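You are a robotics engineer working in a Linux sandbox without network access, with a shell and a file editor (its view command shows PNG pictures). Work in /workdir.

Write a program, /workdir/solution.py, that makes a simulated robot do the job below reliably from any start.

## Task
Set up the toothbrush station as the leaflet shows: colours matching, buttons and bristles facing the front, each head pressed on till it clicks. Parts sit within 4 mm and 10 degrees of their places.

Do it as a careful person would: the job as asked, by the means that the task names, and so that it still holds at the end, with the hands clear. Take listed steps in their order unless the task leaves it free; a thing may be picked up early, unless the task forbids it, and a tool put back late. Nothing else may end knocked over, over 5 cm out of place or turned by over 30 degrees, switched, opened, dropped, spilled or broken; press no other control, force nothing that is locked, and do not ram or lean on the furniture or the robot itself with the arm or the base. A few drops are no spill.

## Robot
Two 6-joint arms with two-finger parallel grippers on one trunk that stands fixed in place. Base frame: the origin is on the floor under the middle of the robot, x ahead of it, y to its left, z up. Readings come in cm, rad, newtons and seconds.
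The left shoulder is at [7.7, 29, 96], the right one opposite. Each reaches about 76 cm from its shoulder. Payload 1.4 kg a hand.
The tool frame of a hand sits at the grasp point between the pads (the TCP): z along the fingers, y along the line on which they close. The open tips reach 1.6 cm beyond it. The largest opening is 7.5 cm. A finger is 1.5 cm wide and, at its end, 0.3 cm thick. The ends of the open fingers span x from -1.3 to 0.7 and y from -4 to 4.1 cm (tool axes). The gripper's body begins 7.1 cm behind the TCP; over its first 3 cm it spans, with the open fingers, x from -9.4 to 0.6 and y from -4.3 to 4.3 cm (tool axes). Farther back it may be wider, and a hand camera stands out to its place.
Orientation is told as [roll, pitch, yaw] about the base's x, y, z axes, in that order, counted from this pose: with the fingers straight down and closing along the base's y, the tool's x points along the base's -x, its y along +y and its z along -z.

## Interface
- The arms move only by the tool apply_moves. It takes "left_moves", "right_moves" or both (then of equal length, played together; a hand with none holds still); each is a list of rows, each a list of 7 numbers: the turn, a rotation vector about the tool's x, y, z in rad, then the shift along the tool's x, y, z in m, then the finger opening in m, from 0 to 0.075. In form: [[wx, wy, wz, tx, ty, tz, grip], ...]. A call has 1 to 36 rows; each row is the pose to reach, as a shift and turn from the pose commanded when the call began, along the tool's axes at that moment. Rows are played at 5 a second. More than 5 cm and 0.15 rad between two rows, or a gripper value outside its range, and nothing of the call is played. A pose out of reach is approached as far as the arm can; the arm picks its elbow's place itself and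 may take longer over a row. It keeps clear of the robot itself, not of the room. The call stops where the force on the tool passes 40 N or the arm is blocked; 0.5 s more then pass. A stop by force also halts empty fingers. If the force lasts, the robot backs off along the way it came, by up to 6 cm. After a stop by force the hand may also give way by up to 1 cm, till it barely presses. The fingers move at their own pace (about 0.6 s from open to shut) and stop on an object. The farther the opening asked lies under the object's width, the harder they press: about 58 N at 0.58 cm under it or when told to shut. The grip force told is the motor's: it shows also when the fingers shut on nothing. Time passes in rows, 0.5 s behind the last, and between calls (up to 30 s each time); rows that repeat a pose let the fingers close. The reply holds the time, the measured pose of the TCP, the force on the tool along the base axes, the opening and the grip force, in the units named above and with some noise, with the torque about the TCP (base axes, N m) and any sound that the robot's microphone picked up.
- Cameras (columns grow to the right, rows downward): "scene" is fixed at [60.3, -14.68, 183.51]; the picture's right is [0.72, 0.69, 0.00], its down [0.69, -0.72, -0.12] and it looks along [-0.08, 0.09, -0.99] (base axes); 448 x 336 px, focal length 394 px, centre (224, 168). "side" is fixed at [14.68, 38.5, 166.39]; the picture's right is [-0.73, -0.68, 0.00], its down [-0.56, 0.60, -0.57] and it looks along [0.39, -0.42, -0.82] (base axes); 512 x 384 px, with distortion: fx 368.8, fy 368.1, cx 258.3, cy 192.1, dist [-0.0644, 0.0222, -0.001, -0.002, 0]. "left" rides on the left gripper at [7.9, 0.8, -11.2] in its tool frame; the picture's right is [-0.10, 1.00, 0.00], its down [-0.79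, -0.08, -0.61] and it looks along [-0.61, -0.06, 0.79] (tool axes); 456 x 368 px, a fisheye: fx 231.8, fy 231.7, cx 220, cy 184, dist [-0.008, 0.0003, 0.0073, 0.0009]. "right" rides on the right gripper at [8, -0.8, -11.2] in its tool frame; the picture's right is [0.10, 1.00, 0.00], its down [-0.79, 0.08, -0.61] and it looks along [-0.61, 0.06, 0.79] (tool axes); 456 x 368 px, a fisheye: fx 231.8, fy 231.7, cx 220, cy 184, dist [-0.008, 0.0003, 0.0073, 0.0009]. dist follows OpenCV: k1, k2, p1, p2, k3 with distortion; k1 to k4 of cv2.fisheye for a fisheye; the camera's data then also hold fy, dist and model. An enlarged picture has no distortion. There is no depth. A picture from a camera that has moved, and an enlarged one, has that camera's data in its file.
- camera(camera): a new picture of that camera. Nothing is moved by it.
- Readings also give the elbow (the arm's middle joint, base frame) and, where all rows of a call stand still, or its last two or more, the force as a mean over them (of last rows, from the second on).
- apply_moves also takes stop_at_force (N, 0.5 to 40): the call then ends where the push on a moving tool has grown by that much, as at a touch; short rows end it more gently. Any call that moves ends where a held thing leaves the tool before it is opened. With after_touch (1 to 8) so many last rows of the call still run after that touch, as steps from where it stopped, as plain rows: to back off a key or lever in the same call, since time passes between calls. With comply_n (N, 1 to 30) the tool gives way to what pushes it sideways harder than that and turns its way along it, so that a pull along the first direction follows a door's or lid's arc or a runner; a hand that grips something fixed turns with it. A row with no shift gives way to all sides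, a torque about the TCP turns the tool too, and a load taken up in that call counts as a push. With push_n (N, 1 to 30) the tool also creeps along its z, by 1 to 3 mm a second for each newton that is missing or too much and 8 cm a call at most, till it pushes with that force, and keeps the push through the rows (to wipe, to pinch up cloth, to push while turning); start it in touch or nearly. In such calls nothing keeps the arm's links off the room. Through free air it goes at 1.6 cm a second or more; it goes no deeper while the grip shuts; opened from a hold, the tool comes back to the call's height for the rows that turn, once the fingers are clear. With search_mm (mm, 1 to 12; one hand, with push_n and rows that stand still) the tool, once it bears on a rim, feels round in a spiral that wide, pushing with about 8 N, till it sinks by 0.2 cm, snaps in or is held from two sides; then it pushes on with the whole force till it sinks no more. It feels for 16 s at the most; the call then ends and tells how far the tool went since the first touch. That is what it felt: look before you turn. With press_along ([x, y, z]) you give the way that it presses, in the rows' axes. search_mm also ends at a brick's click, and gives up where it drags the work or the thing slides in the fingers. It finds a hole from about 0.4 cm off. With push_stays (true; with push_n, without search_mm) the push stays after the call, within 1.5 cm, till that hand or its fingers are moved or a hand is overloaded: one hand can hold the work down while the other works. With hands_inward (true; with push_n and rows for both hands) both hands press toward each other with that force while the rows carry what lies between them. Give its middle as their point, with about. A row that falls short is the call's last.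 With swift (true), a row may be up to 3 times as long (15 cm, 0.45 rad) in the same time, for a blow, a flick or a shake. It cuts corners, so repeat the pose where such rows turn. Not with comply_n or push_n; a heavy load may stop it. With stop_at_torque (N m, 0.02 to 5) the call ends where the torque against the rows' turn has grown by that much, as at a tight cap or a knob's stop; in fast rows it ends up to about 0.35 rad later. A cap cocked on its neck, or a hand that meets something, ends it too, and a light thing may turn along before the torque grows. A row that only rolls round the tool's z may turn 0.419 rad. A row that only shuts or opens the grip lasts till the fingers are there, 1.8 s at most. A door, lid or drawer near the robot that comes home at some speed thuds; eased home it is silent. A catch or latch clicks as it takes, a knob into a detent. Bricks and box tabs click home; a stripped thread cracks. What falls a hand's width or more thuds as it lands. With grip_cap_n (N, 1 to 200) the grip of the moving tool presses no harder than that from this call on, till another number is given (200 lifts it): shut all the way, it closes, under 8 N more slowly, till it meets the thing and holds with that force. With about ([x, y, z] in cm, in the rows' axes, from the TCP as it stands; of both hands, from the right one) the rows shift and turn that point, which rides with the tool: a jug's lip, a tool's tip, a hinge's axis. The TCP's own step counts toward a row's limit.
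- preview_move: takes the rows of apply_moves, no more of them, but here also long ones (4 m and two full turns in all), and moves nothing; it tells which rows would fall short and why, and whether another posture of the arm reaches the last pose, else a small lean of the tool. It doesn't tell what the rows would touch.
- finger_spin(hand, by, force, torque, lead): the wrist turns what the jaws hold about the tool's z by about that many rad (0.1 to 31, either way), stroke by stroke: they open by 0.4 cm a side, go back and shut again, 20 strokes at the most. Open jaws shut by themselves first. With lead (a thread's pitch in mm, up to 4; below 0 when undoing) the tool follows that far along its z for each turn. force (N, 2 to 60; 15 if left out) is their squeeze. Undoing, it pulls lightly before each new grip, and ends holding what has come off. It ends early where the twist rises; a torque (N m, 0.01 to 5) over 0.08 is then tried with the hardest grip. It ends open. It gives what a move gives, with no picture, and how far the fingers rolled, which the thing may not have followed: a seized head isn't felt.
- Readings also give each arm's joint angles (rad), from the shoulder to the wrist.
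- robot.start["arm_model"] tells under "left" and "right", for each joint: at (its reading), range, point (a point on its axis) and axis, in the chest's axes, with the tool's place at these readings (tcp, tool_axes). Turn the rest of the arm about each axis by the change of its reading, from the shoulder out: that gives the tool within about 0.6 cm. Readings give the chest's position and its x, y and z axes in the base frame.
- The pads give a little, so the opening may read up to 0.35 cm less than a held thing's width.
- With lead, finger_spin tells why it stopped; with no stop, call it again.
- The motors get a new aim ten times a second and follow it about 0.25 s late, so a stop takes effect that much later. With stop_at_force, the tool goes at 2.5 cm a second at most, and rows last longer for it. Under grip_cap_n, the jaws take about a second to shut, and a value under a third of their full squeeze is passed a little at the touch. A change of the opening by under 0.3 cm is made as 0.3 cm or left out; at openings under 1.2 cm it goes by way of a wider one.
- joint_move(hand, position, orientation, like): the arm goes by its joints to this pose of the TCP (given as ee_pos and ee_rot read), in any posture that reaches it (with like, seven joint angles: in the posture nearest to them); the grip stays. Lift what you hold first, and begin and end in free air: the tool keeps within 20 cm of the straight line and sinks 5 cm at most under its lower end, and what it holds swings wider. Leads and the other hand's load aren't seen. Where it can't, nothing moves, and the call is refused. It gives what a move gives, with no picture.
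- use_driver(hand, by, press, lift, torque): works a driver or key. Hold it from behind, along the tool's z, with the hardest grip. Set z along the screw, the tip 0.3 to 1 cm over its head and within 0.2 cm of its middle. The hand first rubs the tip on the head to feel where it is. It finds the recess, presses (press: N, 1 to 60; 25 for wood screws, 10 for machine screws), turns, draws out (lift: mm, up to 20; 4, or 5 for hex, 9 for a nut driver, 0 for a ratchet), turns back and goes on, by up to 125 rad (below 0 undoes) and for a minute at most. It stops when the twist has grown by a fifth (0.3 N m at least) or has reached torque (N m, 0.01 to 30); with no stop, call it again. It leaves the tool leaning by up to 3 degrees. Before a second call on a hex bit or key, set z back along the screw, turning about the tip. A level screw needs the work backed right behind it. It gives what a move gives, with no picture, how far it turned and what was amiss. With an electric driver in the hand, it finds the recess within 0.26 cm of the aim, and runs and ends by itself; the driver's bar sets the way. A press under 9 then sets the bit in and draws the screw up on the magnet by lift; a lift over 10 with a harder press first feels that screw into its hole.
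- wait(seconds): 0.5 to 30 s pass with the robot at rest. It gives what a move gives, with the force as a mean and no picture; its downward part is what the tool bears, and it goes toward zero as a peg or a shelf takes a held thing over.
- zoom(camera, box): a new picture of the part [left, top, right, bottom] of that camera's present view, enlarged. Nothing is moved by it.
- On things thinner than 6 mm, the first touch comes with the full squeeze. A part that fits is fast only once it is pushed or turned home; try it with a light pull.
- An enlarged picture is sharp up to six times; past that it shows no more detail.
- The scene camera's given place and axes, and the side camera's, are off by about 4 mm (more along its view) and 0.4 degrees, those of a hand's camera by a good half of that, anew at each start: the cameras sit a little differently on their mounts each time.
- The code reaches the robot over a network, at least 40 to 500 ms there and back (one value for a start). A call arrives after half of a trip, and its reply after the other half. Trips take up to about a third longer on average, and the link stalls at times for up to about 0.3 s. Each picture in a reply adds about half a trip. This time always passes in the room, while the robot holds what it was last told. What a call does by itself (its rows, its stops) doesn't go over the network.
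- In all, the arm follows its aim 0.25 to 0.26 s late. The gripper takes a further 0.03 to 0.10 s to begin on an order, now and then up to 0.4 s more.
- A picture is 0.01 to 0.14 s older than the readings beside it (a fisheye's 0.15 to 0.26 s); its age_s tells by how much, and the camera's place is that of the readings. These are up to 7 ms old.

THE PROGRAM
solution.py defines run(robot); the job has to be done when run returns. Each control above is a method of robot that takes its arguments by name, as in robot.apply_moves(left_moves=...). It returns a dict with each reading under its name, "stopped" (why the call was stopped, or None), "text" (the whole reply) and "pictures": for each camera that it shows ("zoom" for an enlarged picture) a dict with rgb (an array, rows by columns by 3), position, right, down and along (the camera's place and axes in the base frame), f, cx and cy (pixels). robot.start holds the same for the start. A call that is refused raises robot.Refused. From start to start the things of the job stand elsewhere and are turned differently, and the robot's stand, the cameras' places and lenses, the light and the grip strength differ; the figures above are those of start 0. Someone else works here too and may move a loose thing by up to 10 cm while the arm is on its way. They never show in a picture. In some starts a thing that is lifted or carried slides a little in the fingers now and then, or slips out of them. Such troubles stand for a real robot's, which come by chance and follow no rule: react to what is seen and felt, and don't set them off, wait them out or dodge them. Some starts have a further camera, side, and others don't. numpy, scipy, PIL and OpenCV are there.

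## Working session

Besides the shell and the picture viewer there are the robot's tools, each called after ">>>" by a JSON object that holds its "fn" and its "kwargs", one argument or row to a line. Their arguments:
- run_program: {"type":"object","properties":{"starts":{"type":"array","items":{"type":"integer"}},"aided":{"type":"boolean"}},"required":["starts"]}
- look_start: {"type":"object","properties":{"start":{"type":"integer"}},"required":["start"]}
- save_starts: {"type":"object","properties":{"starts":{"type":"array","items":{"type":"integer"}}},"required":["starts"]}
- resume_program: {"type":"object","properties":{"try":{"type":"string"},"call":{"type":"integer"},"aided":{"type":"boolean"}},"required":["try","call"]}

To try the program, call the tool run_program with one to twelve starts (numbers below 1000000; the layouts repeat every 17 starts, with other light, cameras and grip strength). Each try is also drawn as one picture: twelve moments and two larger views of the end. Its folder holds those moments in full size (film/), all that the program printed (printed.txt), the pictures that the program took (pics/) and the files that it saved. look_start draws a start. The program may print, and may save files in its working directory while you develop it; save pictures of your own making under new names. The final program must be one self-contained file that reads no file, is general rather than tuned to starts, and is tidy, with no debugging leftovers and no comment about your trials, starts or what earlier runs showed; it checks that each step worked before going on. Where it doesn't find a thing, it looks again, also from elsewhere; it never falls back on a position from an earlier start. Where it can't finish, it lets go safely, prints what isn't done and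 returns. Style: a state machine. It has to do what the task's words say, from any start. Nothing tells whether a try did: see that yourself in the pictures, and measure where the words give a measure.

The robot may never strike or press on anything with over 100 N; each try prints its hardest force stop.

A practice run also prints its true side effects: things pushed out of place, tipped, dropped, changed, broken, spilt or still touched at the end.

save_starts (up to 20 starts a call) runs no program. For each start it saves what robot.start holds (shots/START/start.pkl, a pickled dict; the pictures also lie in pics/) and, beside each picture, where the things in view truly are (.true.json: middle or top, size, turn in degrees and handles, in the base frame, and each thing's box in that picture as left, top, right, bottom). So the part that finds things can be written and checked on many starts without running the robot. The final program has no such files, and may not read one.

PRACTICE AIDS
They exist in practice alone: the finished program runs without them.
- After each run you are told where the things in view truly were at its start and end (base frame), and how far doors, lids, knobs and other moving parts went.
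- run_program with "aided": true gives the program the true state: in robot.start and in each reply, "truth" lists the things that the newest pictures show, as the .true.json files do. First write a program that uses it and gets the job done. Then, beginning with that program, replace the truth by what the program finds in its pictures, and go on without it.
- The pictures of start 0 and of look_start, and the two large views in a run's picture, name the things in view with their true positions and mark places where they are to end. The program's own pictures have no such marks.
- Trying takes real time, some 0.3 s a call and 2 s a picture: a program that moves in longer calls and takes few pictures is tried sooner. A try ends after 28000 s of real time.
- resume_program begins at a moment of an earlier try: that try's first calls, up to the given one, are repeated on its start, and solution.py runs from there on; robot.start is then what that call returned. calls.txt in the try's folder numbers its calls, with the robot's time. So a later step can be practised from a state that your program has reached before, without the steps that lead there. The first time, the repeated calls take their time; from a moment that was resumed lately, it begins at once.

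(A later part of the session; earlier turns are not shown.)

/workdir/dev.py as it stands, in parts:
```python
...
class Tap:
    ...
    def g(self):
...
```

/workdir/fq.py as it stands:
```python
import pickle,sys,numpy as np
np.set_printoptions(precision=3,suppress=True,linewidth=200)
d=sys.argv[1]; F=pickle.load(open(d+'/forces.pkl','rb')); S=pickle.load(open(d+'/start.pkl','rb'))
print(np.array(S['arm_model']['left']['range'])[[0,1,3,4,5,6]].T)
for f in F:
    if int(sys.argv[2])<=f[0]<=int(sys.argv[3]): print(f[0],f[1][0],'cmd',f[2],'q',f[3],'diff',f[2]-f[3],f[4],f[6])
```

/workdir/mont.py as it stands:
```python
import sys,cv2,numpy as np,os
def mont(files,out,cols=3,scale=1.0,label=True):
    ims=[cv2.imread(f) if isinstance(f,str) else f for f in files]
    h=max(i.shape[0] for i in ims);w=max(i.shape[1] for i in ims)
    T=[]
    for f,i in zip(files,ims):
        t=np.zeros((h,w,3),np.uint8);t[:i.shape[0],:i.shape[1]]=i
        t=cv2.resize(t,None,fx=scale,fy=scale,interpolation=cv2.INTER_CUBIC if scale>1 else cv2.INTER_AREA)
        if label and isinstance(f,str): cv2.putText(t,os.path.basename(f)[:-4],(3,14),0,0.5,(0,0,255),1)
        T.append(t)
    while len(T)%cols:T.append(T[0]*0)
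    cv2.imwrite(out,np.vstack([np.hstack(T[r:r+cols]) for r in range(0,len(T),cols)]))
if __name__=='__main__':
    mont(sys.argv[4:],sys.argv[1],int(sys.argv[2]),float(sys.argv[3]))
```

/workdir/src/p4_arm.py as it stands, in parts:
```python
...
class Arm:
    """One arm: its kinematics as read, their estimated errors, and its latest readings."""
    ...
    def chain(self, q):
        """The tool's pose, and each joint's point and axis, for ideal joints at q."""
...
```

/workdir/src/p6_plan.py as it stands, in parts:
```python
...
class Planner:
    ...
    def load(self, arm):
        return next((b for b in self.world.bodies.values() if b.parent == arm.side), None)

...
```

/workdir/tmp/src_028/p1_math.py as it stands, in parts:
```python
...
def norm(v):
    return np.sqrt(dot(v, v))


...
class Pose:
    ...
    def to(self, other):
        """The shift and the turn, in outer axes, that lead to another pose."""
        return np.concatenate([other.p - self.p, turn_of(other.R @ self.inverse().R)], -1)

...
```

```bash
cd /workdir && cat lib.py; cat > ld.py <<'E'
import pickle,sys,glob,numpy as np
from lib import *
np.set_printoptions(precision=3,suppress=True,linewidth=200)
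out=[]
for d in sorted(glob.glob('runs/02[3-9]_start*')):
    try: F=pickle.load(open(d+'/forces.pkl','rb')); S=pickle.load(open(d+'/start.pkl','rb'))
    except Exception as e: continue
    A={h:Arm(S,h) for h in('left','right')}
    for i,f in enumerate(F[:-1]):
        if f[4][2]>27:
            a=A[f[1]]; m=a.chain(f[3])[0].to(a.chain(f[2])[0]); g=F[i+1]
            m2=a.chain(f[3])[0].to(a.chain(g[2])[0])
            out.append((norm(m2[:3]),norm(m2[3:]),d,f[0],f[4][2],g[4][2],g[0]-f[0],norm(m[:3]),norm(m[3:])))
out.sort(reverse=True)
for o in out[:40]: print('next lead %.2f %.3f %s #%d F %.0f -> %.0f (%d) lead %.2f %.3f'%o)
E
python3 ld.py; python3 fq.py runs/029_start68 800 815; sed -n 945,972p runs/029_start68/log.txt | cut -c1-250
```

```text
import glob,pickle
for f in sorted(glob.glob('/workdir/src/p*.py')): exec(compile(open(f).read(),f,'exec'),globals())
np.set_printoptions(precision=2,suppress=True,linewidth=200)
from mont import mont
_mi=Match.__init__
def _m_init(s,middle=None,information=None,pull=None,edges=(),good=(),blended=(),whole=1,surprise=0.0,marking=0.0):
    _mi(s,middle,information,pull,edges,good,blended,whole,surprise,marking); s.marking=marking; k=np.logical_or(good,np.logical_not(blended))
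    s.edges,s.good,s.surprise=(edges[k],good[k],surprise) if len(edges) else ((),(),0)
Match.__init__=_m_init
def overlay(pic,matches,k=1.5):
    im=cv2.resize(np.uint8(np.clip(pic.rgb[:,:,::-1]*255,0,255)),None,fx=k,fy=k,interpolation=cv2.INTER_CUBIC)
    for m in matches:
        if len(m.edges)==0: continue
        for u,g in zip(m.px if hasattr(m,'px') else pic.project(m.edges.place),m.good):
            cv2.circle(im,tuple(np.round(((u+.5)*k-.5)*16).astype(int)),14,((0,255,0) if m.ok else (255,255,0)) if g else (0,0,255),-1,cv2.LINE_AA,4)
    return im
next lead 12.51 0.490 runs/029_start68 #765 F 32 -> 10 (1) lead 11.78 0.456
next lead 11.81 0.460 runs/029_start68 #764 F 31 -> 32 (1) lead 10.82 0.422
next lead 10.94 0.428 runs/029_start68 #763 F 28 -> 31 (1) lead 9.33 0.356
next lead 10.01 0.398 runs/028_start77 #678 F 28 -> 29 (1) lead 8.93 0.355
next lead 9.89 0.396 runs/028_start77 #635 F 29 -> 32 (1) lead 8.80 0.349
next lead 9.79 0.388 runs/028_start77 #760 F 28 -> 31 (1) lead 8.73 0.346
next lead 9.43 0.378 runs/028_start77 #567 F 29 -> 28 (1) lead 8.38 0.332
next lead 4.08 0.155 runs/029_start73 #448 F 27 -> 35 (1) lead 3.46 0.133
next lead 2.87 0.106 runs/029_start73 #449 F 35 -> 31 (1) lead 4.01 0.157
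next lead 2.06 0.049 runs/029_start73 #541 F 29 -> 35 (1) lead 1.73 0.050
next lead 2.06 0.074 runs/029_start73 #450 F 31 -> 25 (1) lead 3.14 0.117
next lead 1.98 0.065 runs/029_start68 #807 F 32 -> 9 (2) lead 11.03 0.441
next lead 1.94 0.046 runs/029_start73 #486 F 32 -> 34 (1) lead 1.74 0.042
next lead 1.77 0.063 runs/028_start77 #761 F 31 -> 6 (2) lead 9.77 0.386
next lead 1.73 0.061 runs/028_start77 #679 F 29 -> 6 (2) lead 9.96 0.393
next lead 1.70 0.059 runs/028_start77 #869 F 30 -> 7 (2) lead 9.89 0.389
next lead 1.70 0.057 runs/028_start77 #717 F 28 -> 6 (2) lead 8.91 0.356
next lead 1.69 0.056 runs/028_start77 #636 F 32 -> 6 (2) lead 9.80 0.391
next lead 1.68 0.057 runs/028_start77 #603 F 30 -> 7 (2) lead 9.18 0.364
next lead 1.67 0.051 runs/028_start77 #900 F 29 -> 7 (2) lead 8.96 0.359
next lead 1.65 0.053 runs/028_start77 #568 F 28 -> 6 (2) lead 9.46 0.376
next lead 1.60 0.049 runs/028_start77 #534 F 27 -> 6 (2) lead 9.24 0.367
next lead 1.59 0.053 runs/028_start77 #940 F 28 -> 6 (2) lead 8.96 0.359
next lead 1.58 0.053 runs/028_start77 #837 F 30 -> 7 (2) lead 9.42 0.374
next lead 1.24 0.018 runs/029_start73 #487 F 34 -> 29 (1) lead 1.92 0.047
next lead 1.16 0.016 runs/029_start73 #542 F 35 -> 28 (1) lead 1.99 0.050
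next lead 1.11 0.018 runs/029_start73 #488 F 29 -> 26 (1) lead 1.35 0.026
next lead 0.97 0.012 runs/029_start73 #543 F 28 -> 26 (1) lead 1.36 0.021
next lead 0.31 0.016 runs/028_start68 #654 F 32 -> 11 (1) lead 8.38 0.321
next lead 0.21 0.007 runs/028_start77 #952 F 39 -> 14 (2) lead 2.85 0.114
[[-2.583 -1.536  0.035 -1.536  0.035 -2.059]
 [ 3.019  2.059  3.054  1.536  3.107  2.059]]
800 r cmd [0.756 0.656 1.431 0.385 1.991 0.397] q [0.75  0.622 1.438 0.209 2.036 0.401] diff [ 0.006  0.034 -0.007  0.176 -0.045 -0.005] [-0.8, 0.0, 14.0] [0.03, -0.13, -0.02]
801 r cmd [0.759 0.664 1.435 0.433 1.977 0.404] q [0.75  0.631 1.431 0.218 2.034 0.401] diff [ 0.009  0.033  0.004  0.216 -0.057  0.003] [-0.8, -0.2, 18.3] [0.04, -0.14, -0.02]
802 r cmd [0.761 0.66  1.448 0.429 1.968 0.406] q [0.756 0.628 1.438 0.215 2.036 0.404] diff [ 0.005  0.032  0.01   0.214 -0.067  0.002] [0.6, -0.2, 19.7] [0.02, -0.21, 0.03]
803 r cmd [0.758 0.663 1.45  0.485 1.957 0.404] q [0.756 0.627 1.438 0.224 2.034 0.407] diff [ 0.002  0.036  0.013  0.261 -0.077 -0.003] [2.0, -0.8, 20.5] [0.06, -0.26, 0.0]
804 r cmd [0.757 0.671 1.454 0.508 1.947 0.39 ] q [0.755 0.633 1.437 0.229 2.034 0.407] diff [ 0.002  0.038  0.017  0.279 -0.087 -0.017] [1.2, -0.2, 20.0] [0.11, -0.36, 0.02]
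805 r cmd [0.757 0.669 1.466 0.474 1.942 0.389] q [0.754 0.633 1.445 0.223 2.03  0.406] diff [ 0.002  0.036  0.022  0.251 -0.089 -0.017] [0.9, 1.1, 22.5] [0.07, -0.27, 0.0]
806 r cmd [0.756 0.674 1.477 0.488 1.932 0.387] q [0.753 0.63  1.461 0.201 2.03  0.403] diff [ 0.003  0.045  0.016  0.288 -0.098 -0.016] [1.6, 1.7, 26.5] [0.04, -0.2, -0.04]
807 r cmd [0.757 0.689 1.478 0.548 1.923 0.387] q [0.753 0.633 1.463 0.198 2.031 0.401] diff [ 0.003  0.056  0.015  0.351 -0.108 -0.015] [-1.8, -1.1, 31.9] [0.0, -0.08, -0.01]
809 r cmd [0.754 0.619 1.456 0.156 2.045 0.403] q [0.754 0.62  1.455 0.152 2.046 0.402] diff [ 0.    -0.001  0.001  0.004 -0.001  0.001] [-1.6, -0.9, 8.8] [-0.14, 0.21, -0.01]
810 r cmd [0.754 0.619 1.456 0.156 2.045 0.403] q [0.752 0.628 1.464 0.186 2.031 0.402] diff [ 0.002 -0.009 -0.008 -0.03   0.014  0.001] [-0.2, 0.3, 0.4] [0.03, -0.02, -0.04]
811 r cmd [0.795 0.484 1.569 0.247 2.068 0.441] q [0.795 0.503 1.575 0.278 2.043 0.432] diff [ 0.    -0.019 -0.006 -0.031  0.026  0.009] [0.8, 2.4, 0.6] [0.02, -0.02, 0.04]
815 l cmd [-0.513 -0.184  1.721  1.263  1.554  0.002] q [-0.509 -0.187  1.703  1.262  1.576  0.019] diff [-0.004  0.002  0.018  0.    -0.022 -0.017] [0.4, 0.4, 0.2] [0.0, 0.0, 0.01]
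  #625 t1201 r n1 d0.00 g0.00 {'seconds': 0.7} [ 46.45 -22.35  80.18] F [ 2.2  1.  -0.8] op 1.28 58.2   
   bristles 0
v146 #626 r f688 hand 0.11 0.09 *head-t:0.97/4/71 head-p:1.00/3/29 head-t d[1.3 1.3 0.8] T[ 1 -2  0] yaw -70/32 tilt 92/91
   held [-0.02 -1.15  2.25] planned [-0.   -1.33  2.23] [ 1.41 -0.38 -0.99]
== CARRY #626 head-t cpu193 real904
  #627 t1208 r n27 d35.87 g0.00  [52.54  8.67 96.7 ] F [2.5 0.3 0.3] op 1.28 58.0   
  #628 t1212 l n13 d33.93 g3.29  [ 46.47  14.25 101.9 ] F [-0.6  0.4  0.2] op 3.26 0.1   
== ALIGN #628 head-t cpu194 real917
  #629 t1213 r n1 d0.00 g0.00 {'seconds': 0.7} [52.54  8.69 96.76] F [ 1.7  1.  -0.7] op 1.28 57.9   
   bristles 0
v147 #630 r f520 hand 0.17 0.07 *tH:0.00/0/0 *head-t:0.88/1/48 ring-y:0.96/2/23 yH:1.00/1/35 head-t d[ 1.5 -1.  -0.8] T[1 0 1] yaw -0/2 tilt 1/1 tH d[-0. -0. -0.] T[0 0 1] yaw 0/0 tilt 0/0
v148 #631 l f710 hand 0.09 0.12 *tH:0.96/2/27 *head-t:0.95/3/106 ring-t:0.96/3/24 head-t d[ 0.1 -0.5  0.3] T[1 0 1] yaw -0/2 tilt 0/1 tH d[-0.  0. -0.] T[0 0 1] yaw 0/0 tilt 0/0
  #632 t1216 r n4 d0.64 g0.00  [52.08  8.86 96.61] F [2.  1.3 0.7] op 1.28 57.8   
  #633 t1218 r n1 d0.00 g0.00 {'seconds': 0.7} [52.08  8.85 96.61] F [ 1.8  0.3 -0.6] op 1.28 58.1   
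   bristles 0
v149 #634 r f541 hand 0.04 0.03 *tH:0.00/0/0 *head-t:0.90/4/40 ring-y:1.00/1/23 yH:0.92/1/24 head-t d[ 0.1 -4.7 -4.2] T[ 2 -4 -3] yaw -1/2 tilt 31/1 tH d[-0. -0.  0.] T[0 0 1] yaw 0/0 tilt 0/0
v150 #635 l f674 hand 0.02 0.06 *tH:0.97/2/30 *head-t:0.85/3/74 pH:0.95/1/19 ring-t:1.00/1/22 head-t d[ -0.1 -11.4   8.9] T[  1 -16   6] yaw -2/2 tilt 31/1 tH d[-0. -0. -0.] T[0 0 1] yaw 0/0 tilt 0/0
   misfit [ 3.45  4.27 30.93] [ -0.68 -34.44  42.77] doubt 0.79  True
== CARRY #635 head-t cpu197 real930
== STAGE #635 head-t cpu197 real930
  #636 t1227 l n13 d33.89 g3.29  [ 28.42  42.64 104.94] F [1.2 0.2 1.3] op 3.26 0.0   
  #637 t1232 r n20 d36.24 g0.00  [ 36.12 -16.72  76.78] F [-2.4 -1.1  4.8] op 1.28 58.1   
  #638 t1234 r n1 d0.00 g0.00 {'seconds': 0.7} [ 36.14 -16.68  76.77] F [-1.6 -0.9  3.8] op 1.28 58.3   
   bristles 0
v151 #639 r f558 hand 0.00 0.00 *head-t:0.80/2/50 head-t d[ 0.  -0.2 -0.1] T[-2 -4 15] yaw -67/-60 tilt 88/58
  #640 t1238 r n7 d2.41 g0.00  [ 36.79 -16.5   75.83] F [0.3 0.2 6.2] op 1.26 57.6 STOP stopped in row 7 (right hand): the force on the tool passed its limit at 48 {'stops so far': '1, the hardest at 48 N'} 
!!!! SETBACK stopped in row 7 (right hand): the force on the tool passed its limit at 48 N (the readings are from after the stop); the commanded pose is now the measured one
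== RECOVER #640 head-t cpu200 real953
```

```bash
cd /workdir && python3 mont.py tmp/m.png 3 0.7 runs/029_start68/v147.jpg runs/029_start68/v148.jpg runs/029_start68/v149.jpg runs/029_start68/v150.jpg runs/029_start68/v151.jpg runs/029_start68/v146.jpg; cat src/p5_world.py
```

```text
# --------------------------------------------------------------------- world

SAFE_LEAD = 25
SLIDES = (1.5, 3.2)  # how far below its place in the fingers a part is also sought


class Body:
    """A rigid thing, placed relative to a parent: the table, a hand or another thing."""

    def __init__(self, name, kind, shape, colour=None):
        self.name, self.kind, self.shape, self.colour = name, kind, shape, colour
        self.middle = LENGTH.get(kind, 0) / 2 * EZ
        self.parent, self.local, self.sure = None, Pose(), False
        self.marks, self.lead = marks_of(kind, colour), 0.0
        self.solids = [part for part in shape if part.solid]
        self.skin = np.vstack([np.zeros((0, 3))] + [part.skin() for part in self.solids])

    def bounds(self, pose):
        corners = pose.out(np.vstack([part.corners for part in self.solids]))
        return corners.min(0), corners.max(0)

    def flip(self):
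        return Pose(2 * self.middle, turn(np.pi * EX))

    def lookalikes(self):
        """Changes of its pose that leave its outline much the same."""
        spins = [Pose(R=yawed(a)) for a in (range(0, 360, 45) if self.kind in FACED else [0])]
        either_way = self.loose and not self.sure and self.kind in FACED + ("beaker",)
        return spins + [self.flip() @ spin for spin in spins if either_way]

    @property
    def loose(self):
        return self.parent == "table"

    def nudge(self, twist):
        about = Pose(self.middle)
        self.local = (self.local @ about).nudged(twist) @ about.inverse()


def spread(shift, degrees, axes=np.eye(3)):
    """A pose's covariance from its standard deviations along the given axes."""
    root = lever(np.zeros(3), np.zeros(3), axes) * np.r_[np.ones(3) * shift,
                                                         np.ones(3) * np.radians(degrees)]
    return root @ root.T


class World:
    """One Kalman filter over both arms' errors and the poses of all things."""

    def __init__(self, arms):
        self.arms, self.bodies, self.slots = arms, {}, {}
        self.cov = np.zeros((0, 0))
        self.rng = np.random.default_rng(0)
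        for side in arms:
            self.reset(side, np.diag(ARM_SPREAD ** 2))

    def reset(self, name, cov):
        if name not in self.slots:
            self.slots[name] = slice(len(self.cov), len(self.cov) + len(cov))
            self.cov = np.pad(self.cov, (0, len(cov)))
        slot = self.slots[name]
        self.cov[slot] = self.cov[:, slot] = 0
        self.cov[slot, slot] = cov

    def loosen(self, name, cov):
        self.cov[self.slots[name], self.slots[name]] += cov

    def put(self, body, parent, local, cov):
        body.parent, body.local = parent, local
        self.bodies[body.name] = body
        self.reset(body.name, cov)

    def hand_over(self, name, parent):
        """Ties a thing to another parent, where it is and with all that is known about it."""
        body, point = self.bodies[name], self.middle(name)
        A = lever(point, point, self.pose(parent).R).T @ (self.rates(name, point) - self.rates(parent, point))
        body.parent, body.local = parent, self.pose(parent).inverse() @ self.pose(name)
        slot, shared = self.slots[name], A @ self.cov
        self.cov[slot], self.cov[:, slot] = shared, shared.T
        self.cov[slot, slot] = shared @ A.T

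    def forget(self, name):
        for child in [body for body in self.bodies.values() if body.parent == name]:
            self.forget(child.name)
        self.bodies.pop(name, None)

    def arm_moved(self, arm, moved):
        keep = np.ones(len(ARM_SPREAD))
        keep[PLAY] = np.exp(-np.maximum(abs(moved) - 0.001, 0) / 0.004)
        keep[REST] = np.exp(-(norm(moved) / 1.0) ** 1.5)
        slot = self.slots[arm.side]
        arm.errors *= keep
        self.cov[slot] *= keep[:, None]
        self.cov[:, slot] *= keep
        self.cov[slot, slot] += np.diag((1 - keep ** 2) * ARM_SPREAD ** 2)

    def pose(self, name):
        if name is None:
            return Pose()
        if name in self.arms:
            return self.arms[name].hand()
        return self.pose(self.bodies[name].parent) @ self.bodies[name].local

    def middle(self, name):
        return self.pose(name).out(self.bodies[name].middle)

    def eye(self, arm):
        return arm.hand() @ arm.eye_in_hand()

    def carried(self, name):
        return name in self.arms or (name is not None and self.carried(self.bodies[name].parent))

    def parts(self):
        return [body for body in self.bodies.values() if body.kind in LENGTH]

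    def rates(self, name, point):
        """How a thing's twist about a point changes with the state."""
        if name in self.arms:
            found = np.zeros((6, len(self.cov)))
            found[:, self.slots[name]] = lever(self.pose(name).p, point) @ self.arms[name].hand_rates()
            return found
        if name is None:
            return np.zeros((6, len(self.cov)))
        parent = self.bodies[name].parent
        found = self.rates(parent, point)
        found[:, self.slots[name]] += lever(self.middle(name), point, self.pose(parent).R)
        return found

    def seen_rates(self, name, arm):
        """How a thing's twist about its middle, as a hand's camera sees it, changes with the state."""
        point = self.middle(name)
        found = self.rates(name, point) - self.rates(arm.side, point)
        found[:, self.slots[arm.side]][:, MOUNT] -= lever(self.eye(arm).p, point, arm.hand().R)
        return found

    def doubt(self, name, other, point):
        """The largest standard deviation (cm) of a point of one thing relative to another."""
        A = (self.rates(name, point) - self.rates(other, point))[:3]
        return float(np.sqrt(np.linalg.eigvalsh(A @ self.cov @ A.T)[-1]))

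    def turn_doubt(self, name):
        """The standard deviations (degrees) of a thing's turn about its own axes."""
        A = self.pose(name).R.T @ self.rates(name, self.middle(name))[3:]
        return np.degrees(np.sqrt(np.diag(A @ self.cov @ A.T)))

    def apply(self, step):
        for side, arm in self.arms.items():
            arm.errors += step[self.slots[side]]
        for name, body in self.bodies.items():
            body.nudge(step[self.slots[name]])

    def update(self, model, information, pull, floor=0.0):
        """An iterated Kalman step. model() gives the offset from the measurement and its rates;
        the measurement's cost is offset.information.offset / 2 - pull.offset."""
        total = np.zeros(len(self.cov))
        for _ in range(4):
            offset, A = model()
            PA = self.cov @ A.T
            blend = np.linalg.inv(np.eye(len(A)) + information @ (A @ PA + floor))
            step = PA @ blend @ (pull - information @ (offset - A @ total)) - total
            self.apply(step)
            total += step
            if abs(A @ step).max() < 0.02:
                break
        self.cov -= PA @ blend @ information @ PA.T
        self.cov = (self.cov + self.cov.T) / 2

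    def visible_edges(self, picture, body, pose):
        """The edges of a thing at this pose that nothing known hides, and how many it has in all."""
        eye = picture.eye.p
        own_eye = pose.into(eye)
        step = np.clip(6 * norm(own_eye - body.middle) / picture.f, 0.12, 1.0)
        parts = []
        for part in body.shape:
            edges = part.edges(own_eye, step)
            for other in body.shape if part.solid else ():
                if other.solid and len(edges):
                    edges = edges[~other.hides(edges.place, own_eye, -0.04)]
            parts.append(edges)
        edges = Edges.join(parts).placed(pose)
        whole = len(edges)
        edges = edges[picture.shows(edges.place)]
        arms = [] if body.kind == "fingers" else None
        return edges[~self.hidden(edges.place, eye, [body.name], arms)], whole

    def marking(self, picture, body, pose):
        """How many more of a thing's marks look right than wrong with the thing at this pose."""
        eye, marks = picture.eye.p, body.marks
        weight = dot(marks.outward, unit(pose.into(eye) - marks.place))
        marks, weight = marks[weight > 0.3], weight[weight > 0.3]
        if not len(marks):
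            return 0.0
        points = pose.out(marks.place)
        weight *= picture.shows(points) & ~self.hidden(points, eye, [body.name])
        for part in body.solids:
            weight *= ~part.hides(marks.place, pose.into(eye), -0.04)
        pixels = picture.project(points)[:, None]
        return sum((2 * picture.sample(picture.match(look), pixels)[:, 0] - 1) @ (weight * (marks.colour == look))
                   for look in set(marks.colour))

    def hidden(self, points, eye, but, arms=None):
        """Which points lie behind an arm or a known thing, as the eye sees them."""
        hidden = np.zeros(len(points), bool)
        if not len(points):
            return hidden
        for arm in self.arms.values() if arms is None else arms:
            hidden |= arm.hides(points, eye)
        way = unit(points - eye)
        for other in self.bodies.values():
            if other.name not in but:
                pose = self.pose(other.name)
                for part in other.solids:
                    if norm(square_to(pose.out(part.centre) - eye, way)).min() < part.size + 0.1:
                        hidden |= part.hides(pose.into(points), pose.into(eye), 0.1)
        return hidden

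    def search(self, picture, edges, middle, prior):
        """The twist, within the prior, that best lays the edges over their colours."""
        edges = edges[self.rng.permutation(len(edges))[:120]]
        at, normal, _ = picture.across(edges)
        J = np.stack([(picture.project(edges.place + 1e-3 * (e[:3] + cross(e[3:], edges.place - middle)))
                       - at) / 1e-3 for e in np.eye(6)], 2)
        root = np.linalg.cholesky(prior + 1e-12 * np.eye(6))
        J = np.float32(J @ root)
        mean, shape = np.zeros(6), 1.3 * np.eye(6)
        radius = norm(at - at.mean(0)).mean()
        for _ in range(7):
            scatter = np.sqrt(((np.einsum("nd,ndk->nk", normal, J) @ shape) ** 2).sum(1).mean())
            if scatter < 1.2:
                break
            blur = np.clip(0.25 * scatter, 1.0, max(0.2 * radius, 2.0))
            tried = mean + self.rng.normal(size=(900, 6)) @ shape.T
            where = at + (np.float32(tried) @ J.reshape(-1, 6).T).reshape(len(tried), -1, 2)
            score = 0.5 * ramp(picture.edge_distance(where, normal), 2 * blur + 0.5, 0).sum(1)
            score -= 0.002 * len(edges) * (tried ** 2).sum(1)
            for colour in set(edges.colour) - {"any"}:
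                image, k = cv2.GaussianBlur(picture.match(colour), (0, 0), blur), edges.colour == colour
                gap = (blur + 1) * normal[k]
                score += (picture.sample(image, where[:, k] - gap)
                          - picture.sample(image, where[:, k] + gap)).sum(1)
            best = tried[np.argsort(-score)[:30]]
            mean = best[:10].mean(0)
            shape = np.linalg.cholesky(1.4 * np.cov(best.T) + 1e-6 * np.eye(6))
        return root @ mean

    def match(self, picture, body, pose, prior):
        """Fits a thing's edges to a picture, beginning at a pose with a prior covariance."""
        about = Pose(body.middle)
        first = now = pose @ about
        edges, whole = self.visible_edges(picture, body, pose)
        if len(edges) < 12:
            return Match()
        variances, axes = np.linalg.eigh(prior[3:, 3:])
        shrink = np.eye(6)
        shrink[3:, 3:] = axes * np.minimum(1, 0.4 / np.sqrt(variances)) @ axes.T
        prior = shrink @ prior @ shrink.T
        now = now.nudged(self.search(picture, edges, now.p, prior))
        stiffness = np.zeros((7, 7))
        stiffness[:6, :6], stiffness[6, 6] = np.linalg.inv(prior + 1e-12 * np.eye(6)), 1 / 0.3 ** 2
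        for reach in (6, 4, 3, 2):
            edges, whole = self.visible_edges(picture, body, now @ about.inverse())
            if len(edges) < 12:
                return Match()
            offset, sharp, fits, blended, rate = picture.find_edges(edges, reach)
            J = np.c_[rate, cross(edges.place - now.p, rate), np.ones(len(rate))]
            noise = np.hypot(0.5, 0.02 * norm(rate))
            drift, x = np.r_[first.to(now), 0], np.zeros(7)
            for gate in (3 * reach, 1.5 * reach, reach, 0.7 * reach):
                miss = offset - J @ x
                weight = np.maximum(1 - (miss / (gate * np.maximum(noise, 1))) ** 2, 0) ** 2
                weight *= sharp * (0.2 + 0.8 * fits)
                JW = J.T * weight / noise ** 2 * min(1, 60 / len(edges))
                x = np.linalg.solve(JW @ J + stiffness, JW @ offset - stiffness @ drift)
            now = now.nudged(x[:6])
        information, pull = JW @ J, JW @ (offset - J[:, :6] @ x[:6])
        grow = information[:6, 6] / (information[6, 6] + stiffness[6, 6])
        good = (sharp * fits > 0.3) & (abs(offset - J @ x) < 2 * noise)
        drift = first.to(now)
        return Match(now, information[:6, :6] - np.outer(grow, information[6, :6]), pull[:6] - grow * pull[6],
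                     edges, good, blended, whole, np.sqrt(drift @ stiffness[:6, :6] @ drift),
                     self.marking(picture, body, now @ about.inverse()))

    def floor(self, arm, name):
        """The covariance that is left when a thing has been seen well."""
        kind, way = self.bodies[name].kind, self.middle(name) - self.eye(arm).p
        floor = spread(0.008 + 0.0003 * norm(way), 0.3 if kind in LENGTH else 0.06)
        floor[:3, :3] += (0.008 if kind == "ring" else 0.002) ** 2 * np.outer(way, way)
        return floor + spread(0, [0, 0, 7 * (kind == "head" and self.carried(name))], self.pose(name).R)

    def measure(self, picture, arm, name, jump=None):
        """Refines a known thing from a picture; the match tells whether it was there. If it fits
        badly, it is also sought as far off as jump, a covariance in its parent's axes, allows."""
        body, pose, picture.eye = self.bodies[name], self.pose(name), self.eye(arm)
        A = self.seen_rates(name, arm)
        prior = A @ self.cov @ A.T + self.floor(arm, name)
        found, vague = self.match(picture, body, pose, prior), self.vague(body)
        if jump is None and vague and body.kind in LENGTH:
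            return found
        if jump is not None and (found.quality < 0.85 or vague):
            axes = lever(pose.p, pose.p, self.pose(body.parent).R)
            changes = [Pose(), Pose()] + (body.lookalikes() if vague else [Pose()])
            if body.parent in self.arms:
                changes += [Pose(-slid * pose.R[2]) for slid in SLIDES if slid < body.middle[2]]
            matches = [found] + [self.match(picture, body, pose @ change, prior + axes @ jump @ axes.T)
                                 for change in changes[1:]]
            best = self.choose(body, matches, vague)
            if best:
                only_spun = body.sure and found.quality >= 0.85 and norm(
                    found.middle.p - matches[best].middle.p) < 0.3
                found, body.local = matches[best], body.local @ changes[best]
                self.loosen(name, spread(0.03, [0.3, 0.3, 12], body.local.R) if only_spun else jump)
        if found.ok:
            self.absorb(picture, arm, name, found)
        if found.ok and body.kind == "head" and body.parent == arm.side:
            body.local = body.local @ Pose(R=yawed(self.bristles_turn(picture, name)))
        return found

    def bristles_turn(self, picture, name):
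        """By how many degrees a held head has spun, if by many. Between the fingers its outline
        tells this badly, but the blue middle of its bristles shows."""
        spins = np.arange(-45, 46, 3)
        brushes = self.pose(name) @ Pose(R=yawed(spins)) @ BRUSH
        rgb = cv2.GaussianBlur(picture.rgb, (0, 0), 1.5)
        blue = (rgb[..., 2] - rgb[..., 0]) / (rgb.sum(2) + 0.06)
        circle = round_about(1, 0.3)[0]
        score = sum(weight * picture.sample(blue, picture.project(brushes.out(radius * circle + EZ))).mean(1)
                    for radius, weight in ((0.15, 0.5), (0.3, 0.5), (0.55, -0.7)))
        score[dot(brushes.axis, unit(picture.eye.p - brushes.p)) < 0.2] = 0
        spin = spins[score.argmax()]
        return spin if score.max() > 0.04 and abs(spin) > 7 else 0

    def vague(self, body):
        """Whether a thing's place or the way that it faces is still in doubt."""
        if not body.sure or (body.kind in FACED and self.turn_doubt(body.name)[2] > 15):
            body.lead = 0.0
        return not body.sure or (body.kind in FACED and body.lead < SAFE_LEAD)

    def choose(self, body, matches, vague):
        """The index of the match to go by: the first, unless another is better by a margin. The
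        lead that a facing has over its rivals adds up from picture to picture."""
        def alike(a, b):
            return norm(turn_of(a.R.T @ b.R)) < 0.7
        pose, margin = self.pose(body.name), 1 if vague else 4 + 0.25 * matches[0].count
        least = 24 if body.parent in self.arms and body.kind != "ring" else 0
        scores = {k: match.merit + body.lead * alike(match.middle, pose) for k, match in enumerate(matches)
                  if match.ok and (k == 0 or match.fitted >= least)}
        best = max(scores, key=lambda k: scores[k] - margin * (k > 0), default=0)
        if best not in scores or (best and matches[best].merit < matches[0].merit + margin):
            return 0
        if vague:
            body.lead = scores[best] - max([score for k, score in scores.items()
                                            if not alike(matches[k].middle, matches[best].middle)], default=0)
        return best

    def absorb(self, picture, arm, name, found):
        seen, about = picture.eye.inverse() @ found.middle, Pose(self.bodies[name].middle)

        def model():
            return (self.eye(arm) @ seen).to(self.pose(name) @ about), self.seen_rates(name, arm)
        self.update(model, found.information, found.pull, self.floor(arm, name))
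        picture.eye = self.eye(arm)


class Match:
    """How a thing's edges fitted a picture. Edges that blend with their background are excused."""

    def __init__(self, middle=None, information=None, pull=None, edges=(), good=(), blended=(),
                 whole=1, surprise=0.0, marking=0.0):
        self.middle, self.information, self.pull = middle, information, pull
        self.fitted = fitted = int(np.sum(good))
        self.count = int(np.sum(np.logical_or(good, np.logical_not(blended))))
        self.quality, self.merit = fitted / max(self.count, 1), 2 * fitted - self.count + 2 * marking
        self.ok = fitted >= 12 and self.quality >= 0.58 and surprise < 7
        self.clear = self.ok and fitted >= max(24, 0.55 * len(edges)) and self.quality >= 0.68
        self.absent = self.count >= max(25, 0.3 * whole) and self.quality < 0.35
```

View /workdir/tmp/m.png

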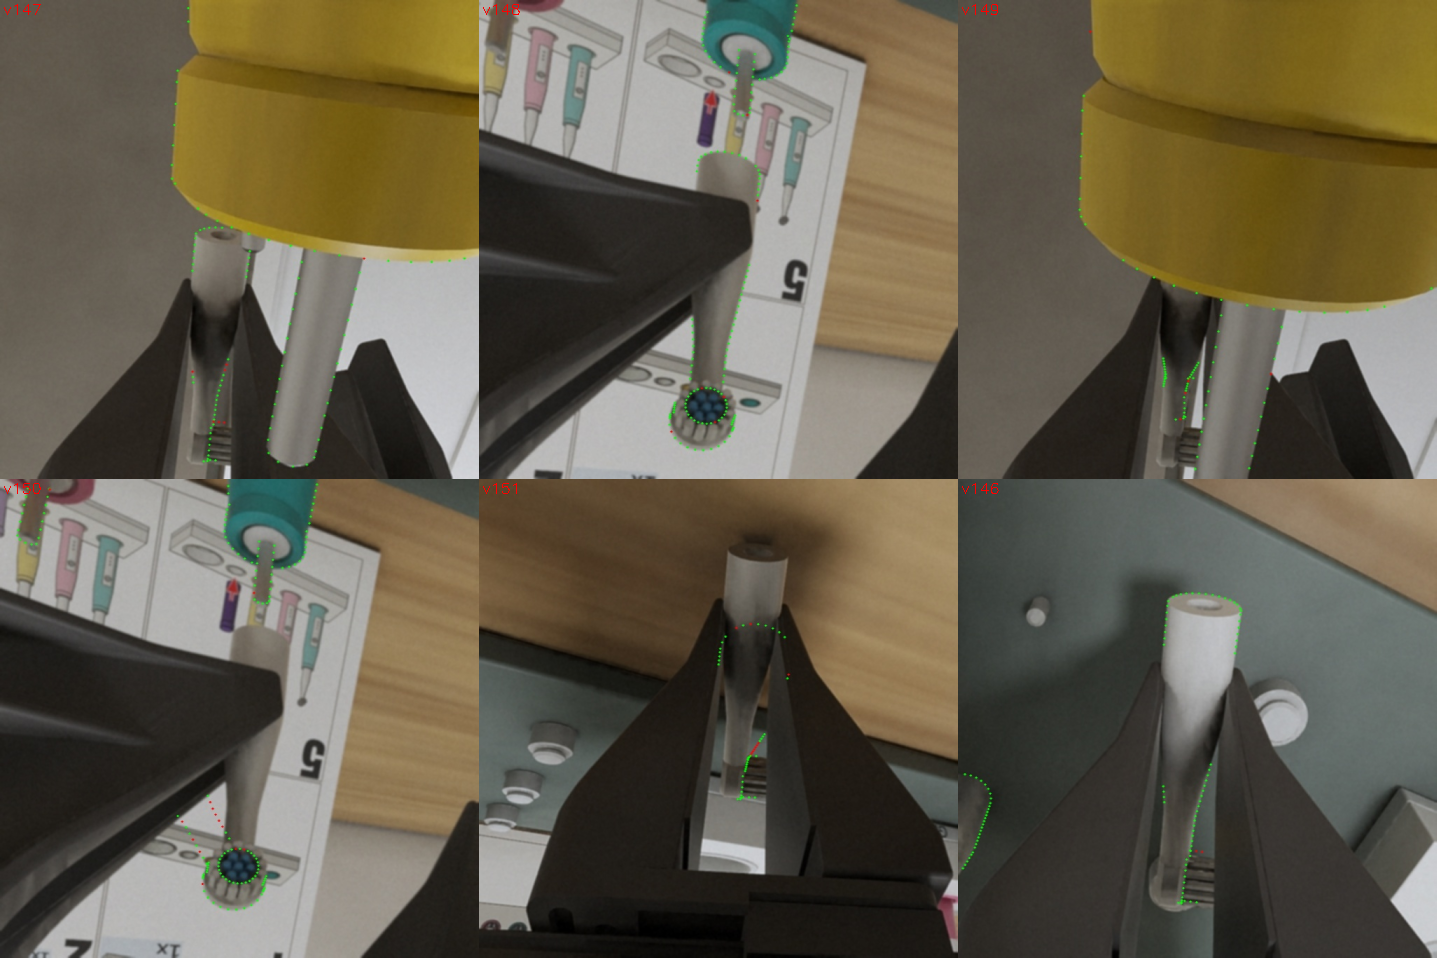

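```bash
cd /workdir && cat replay.py; cat r1.py; sed -n 972,1000p runs/029_start68/log.txt | cut -c1-220; cat slid.py
```

```text
from lib import *
SHAPES=dict(PART_SHAPES,station=station_shape,board=lambda c:board_shape(),table=lambda c:[],leaflet=lambda c:leaflet_shape())
STARTS={}
def folder(run):
    a=str(run).split(':'); return glob.glob('/workdir/runs/%03d_start%s'%(int(a[0]),a[1] if len(a)>1 else '*'))[0]
def load(run,n):
    d=folder(run)
    if d not in STARTS: STARTS[d]=pickle.load(open(d+'/start.pkl','rb'))
    side,call,data,snap,truth=pickle.load(open(d+'/s%03d.pkl'%n,'rb'))
    data['rgb']=cv2.imread(d+'/s%03d.png'%n)[:,:,::-1].copy()
    arms={h:Arm(STARTS[d],h) for h in('left','right')}; W=World(arms)
    for h,(q,e,o) in snap['arms'].items(): arms[h].q,arms[h].errors,arms[h].opening=q,e,o; arms[h].grip=o
    c=snap['cov'].astype(float); W.cov=(c+c.T)/2; W.slots=snap['slots']
    for name,kind,colour,parent,p,R,sure in snap['bodies']:
        b=Body(name,kind,SHAPES[kind](colour),colour); b.parent,b.local=parent,Pose(p,R); b.sure=sure; W.bodies[name]=b
    return W,arms[side],data,truth
class Fake:
    class Refused(Exception): pass
    def __init__(s,start): s.start=start
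def task_of(run,n):
    W,arm,data,_=load(run,n); d=folder(run)
    T=Task(Fake(STARTS[d])); T.world=W; T.arms=W.arms; T.planner=Planner(W)
    p=Picture(data,arm.gains); p.eye=W.eye(arm); return T,arm,p
from seq import *
run=int(sys.argv[1]); ims=[]; d=glob.glob('/workdir/runs/%03d_*'%run)[0]
stars={int(l[1:4]):re.findall(r'\*([\w-]+):',l) for l in open(d+'/log.txt') if re.match(r'v\d\d\d',l)}
_wm=World.measure
def _measure(self,picture,arm,name,*a,**k):
    e=self.eye(arm); c=self.middle(name); m=_wm(self,picture,arm,name,*a,**k); e2=picture.eye; picture.eye=e
    if len(m.edges): m.px=picture.project(m.edges.place); M[name]=m; m.d=10*(self.middle(name)-c)
    picture.eye=e2; return m
World.measure=_measure
for n in map(int,sys.argv[2:]):
    T,arm,p=task_of(run,n); M={}; names=[k for k in T.world.bodies if short(k) in stars.get(n,[])]
    T.measure(arm,p,names)
    print(n,' '.join('%s%s:%.2f/%.0f/%d%s'%('*'*(k in names),short(k),m.quality,m.surprise,len(m.edges),m.d if k in names else '') for k,m in M.items())); ims.append(overlay(p,M.values(),1.3))
mont(ims,'tmp/m.png',3)
== RECOVER #640 head-t cpu200 real953
  #641 t1239 l n4 d0.00 g3.29  [ 28.41  42.61 104.95] F [-0.1 -0.1  0.4] op 3.26 0.1  {'stops so far': '1, the hardest at 48 N'} 
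  #642 t1241 r n4 d0.00 g0.00  [ 36.65 -16.51  75.91] F [ 0.7  0.8 -1. ] op 1.26 57.3  {'stops so far': '1, the hardest at 48 N'} 
  #643 t1243 r n9 d4.66 g0.00  [ 36.32 -16.64  80.48] F [ 0.3  0.4 -1. ] op 1.26 58.2  {'stops so far': '1, the hardest at 48 N'} 
== CARRY #643 head-t cpu200 real958
== STAGE #643 head-t cpu200 real958
  #644 t1249 r n7 d6.93 g0.00  [ 36.82 -11.02  76.7 ] F [-0.5 -1.9  0.5] op 1.26 57.9  {'stops so far': '1, the hardest at 48 N'} 
  #645 t1250 r n1 d0.00 g0.00 {'seconds': 0.7} [ 36.82 -11.01  76.7 ] F [-0.7 -0.1  0.6] op 1.26 57.8  {'stops so far': '1, the hardest at 48 N'} 
   bristles 0
v152 #646 r f524 hand 0.05 0.05 station:0.88/1/17 board:0.91/2/11 *head-t:0.97/5/69 head-t d[  4.6  -0.  -22.7] T[-1 -2  1] yaw -89/54 tilt 91/91
  #647 t1253 r n3 d0.31 g0.00  [ 36.51 -11.1   76.69] F [ 0.4  1.3 -0.5] op 1.26 58.1  {'stops so far': '1, the hardest at 48 N'} 
  #648 t1254 r n2 d0.48 g0.00  [ 36.47 -11.28  76.46] F [-1.4 -0.2  0.3] op 1.26 58.2  {'stops so far': '1, the hardest at 48 N'} 
      off [-0.43 -1.57 -0.34] rot [ 0.19 -0.07 -0.28]
  #649 t1255 r n2 d0.23 g0.00  [ 36.42 -11.21  76.2 ] F [-0.8 -1.8  0.7] op 1.26 58.1  {'stops so far': '1, the hardest at 48 N'} 
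      off [-0.92 -0.95 -0.84] rot [-0.07  0.16 -0.22]
  #650 t1256 r n2 d0.25 g0.00  [ 36.49 -11.18  76.02] F [-0.4 -0.2  1.1] op 1.26 58.3  {'stops so far': '1, the hardest at 48 N'} 
      off [-0.2  -0.65 -0.63] rot [-0.07  0.16 -0.22]
  #651 t1258 r n2 d0.22 g0.00  [ 36.5  -11.2   75.89] F [-1.3  0.4  3.4] op 1.26 58.4  {'stops so far': '1, the hardest at 48 N'} 
      off [-0.08 -0.91  0.07] rot [-0.07  0.16 -0.05]
  #652 t1259 r n2 d0.20 g0.00  [ 36.43 -11.16  75.81] F [-2.5  0.1 16. ] op 1.26 57.9  {'stops so far': '1, the hardest at 48 N'} 
      off [-0.74 -0.55  1.21] rot [-0.07  0.05  0.01]
  #653 t1260 r n2 d0.22 g0.00  [ 36.4  -11.09  75.79] F [-4.8 -2.5 17.9] op 1.26 57.2  {'stops so far': '1, the hardest at 48 N'} 
      off [-1.02  0.04  2.96] rot [-0.24 -0.06  0.18]
  #654 t1261 r n2 d0.25 g0.00  [ 36.44 -11.21  75.74] F [-5.7 -3.5 23.3] op 1.26 57.8  {'stops so far': '1, the hardest at 48 N'} 
      off [-0.65 -1.04  4.58] rot [-0.28  0.17 -0.08]
  #655 t1262 r n2 d0.47 g0.00  [ 36.48 -11.19  75.85] F [-3.2 -1.  12.9] op 1.26 57.9  {'stops so far': '1, the hardest at 48 N'} 
      off [0.4  0.2  1.05] rot [ 0.05 -0.11  0.02]
  #656 t1264 r n2 d0.00 g2.64 {'grip_cap_n': 200} [ 36.42 -11.64  75.85] F [-3.7 -3.3 11.6] op 2.64 0.0  {'stops so far': '1, the hardest at 48 N'} 
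  #657 t1266 r n7 d4.93 g2.64  [ 34.84 -11.47  80.  ] F [1.3 0.5 0. ] op 2.67 0.1  {'stops so far': '1, the hardest at 48 N'} 
import glob,re,sys,numpy as np
tot=0
for d in sorted(glob.glob('/workdir/runs/0[0-9][0-9]_*')):
    if int(d.split('/')[-1][:3])<int(sys.argv[1]): continue
    try: L=open(d+'/log.txt').read().split('\n')
    except: continue
    st='';job='';held=False
    for i,l in enumerate(L):
        if l.startswith('== '):
            st=l.split()[1]; held=st in('ALIGN',)or st=='STAGE'
            if st!='PLAN' and len(l.split())>3: job=l.split()[3]
        if st=='FETCH' and 'g0.00' in l and 'grip_cap' in l: held=True
        if held and l.startswith('v'):
            m=re.search(r'\*%s:([\d.]+)/(\d+)/(\d+)'%job,l); e=re.search(r' %s d\[([^\]]*)\] (T\[([^\]]*)\] yaw (\S+) tilt (\d+)/(\d+))?'%job,l)
            if not m or not e: continue
            tot+=1; dd=np.array(e.group(1).split(),float); T=np.array((e.group(3) or '0 0 0').split(),float); tl=abs(int(e.group(5) or 0)-int(e.group(6) or 0))
            if np.linalg.norm(dd)>6 or np.linalg.norm(T)>9 or tl>6: print(d.split('/')[-1],st,l[:4],m.group(0),e.group(0))
print(tot)
```

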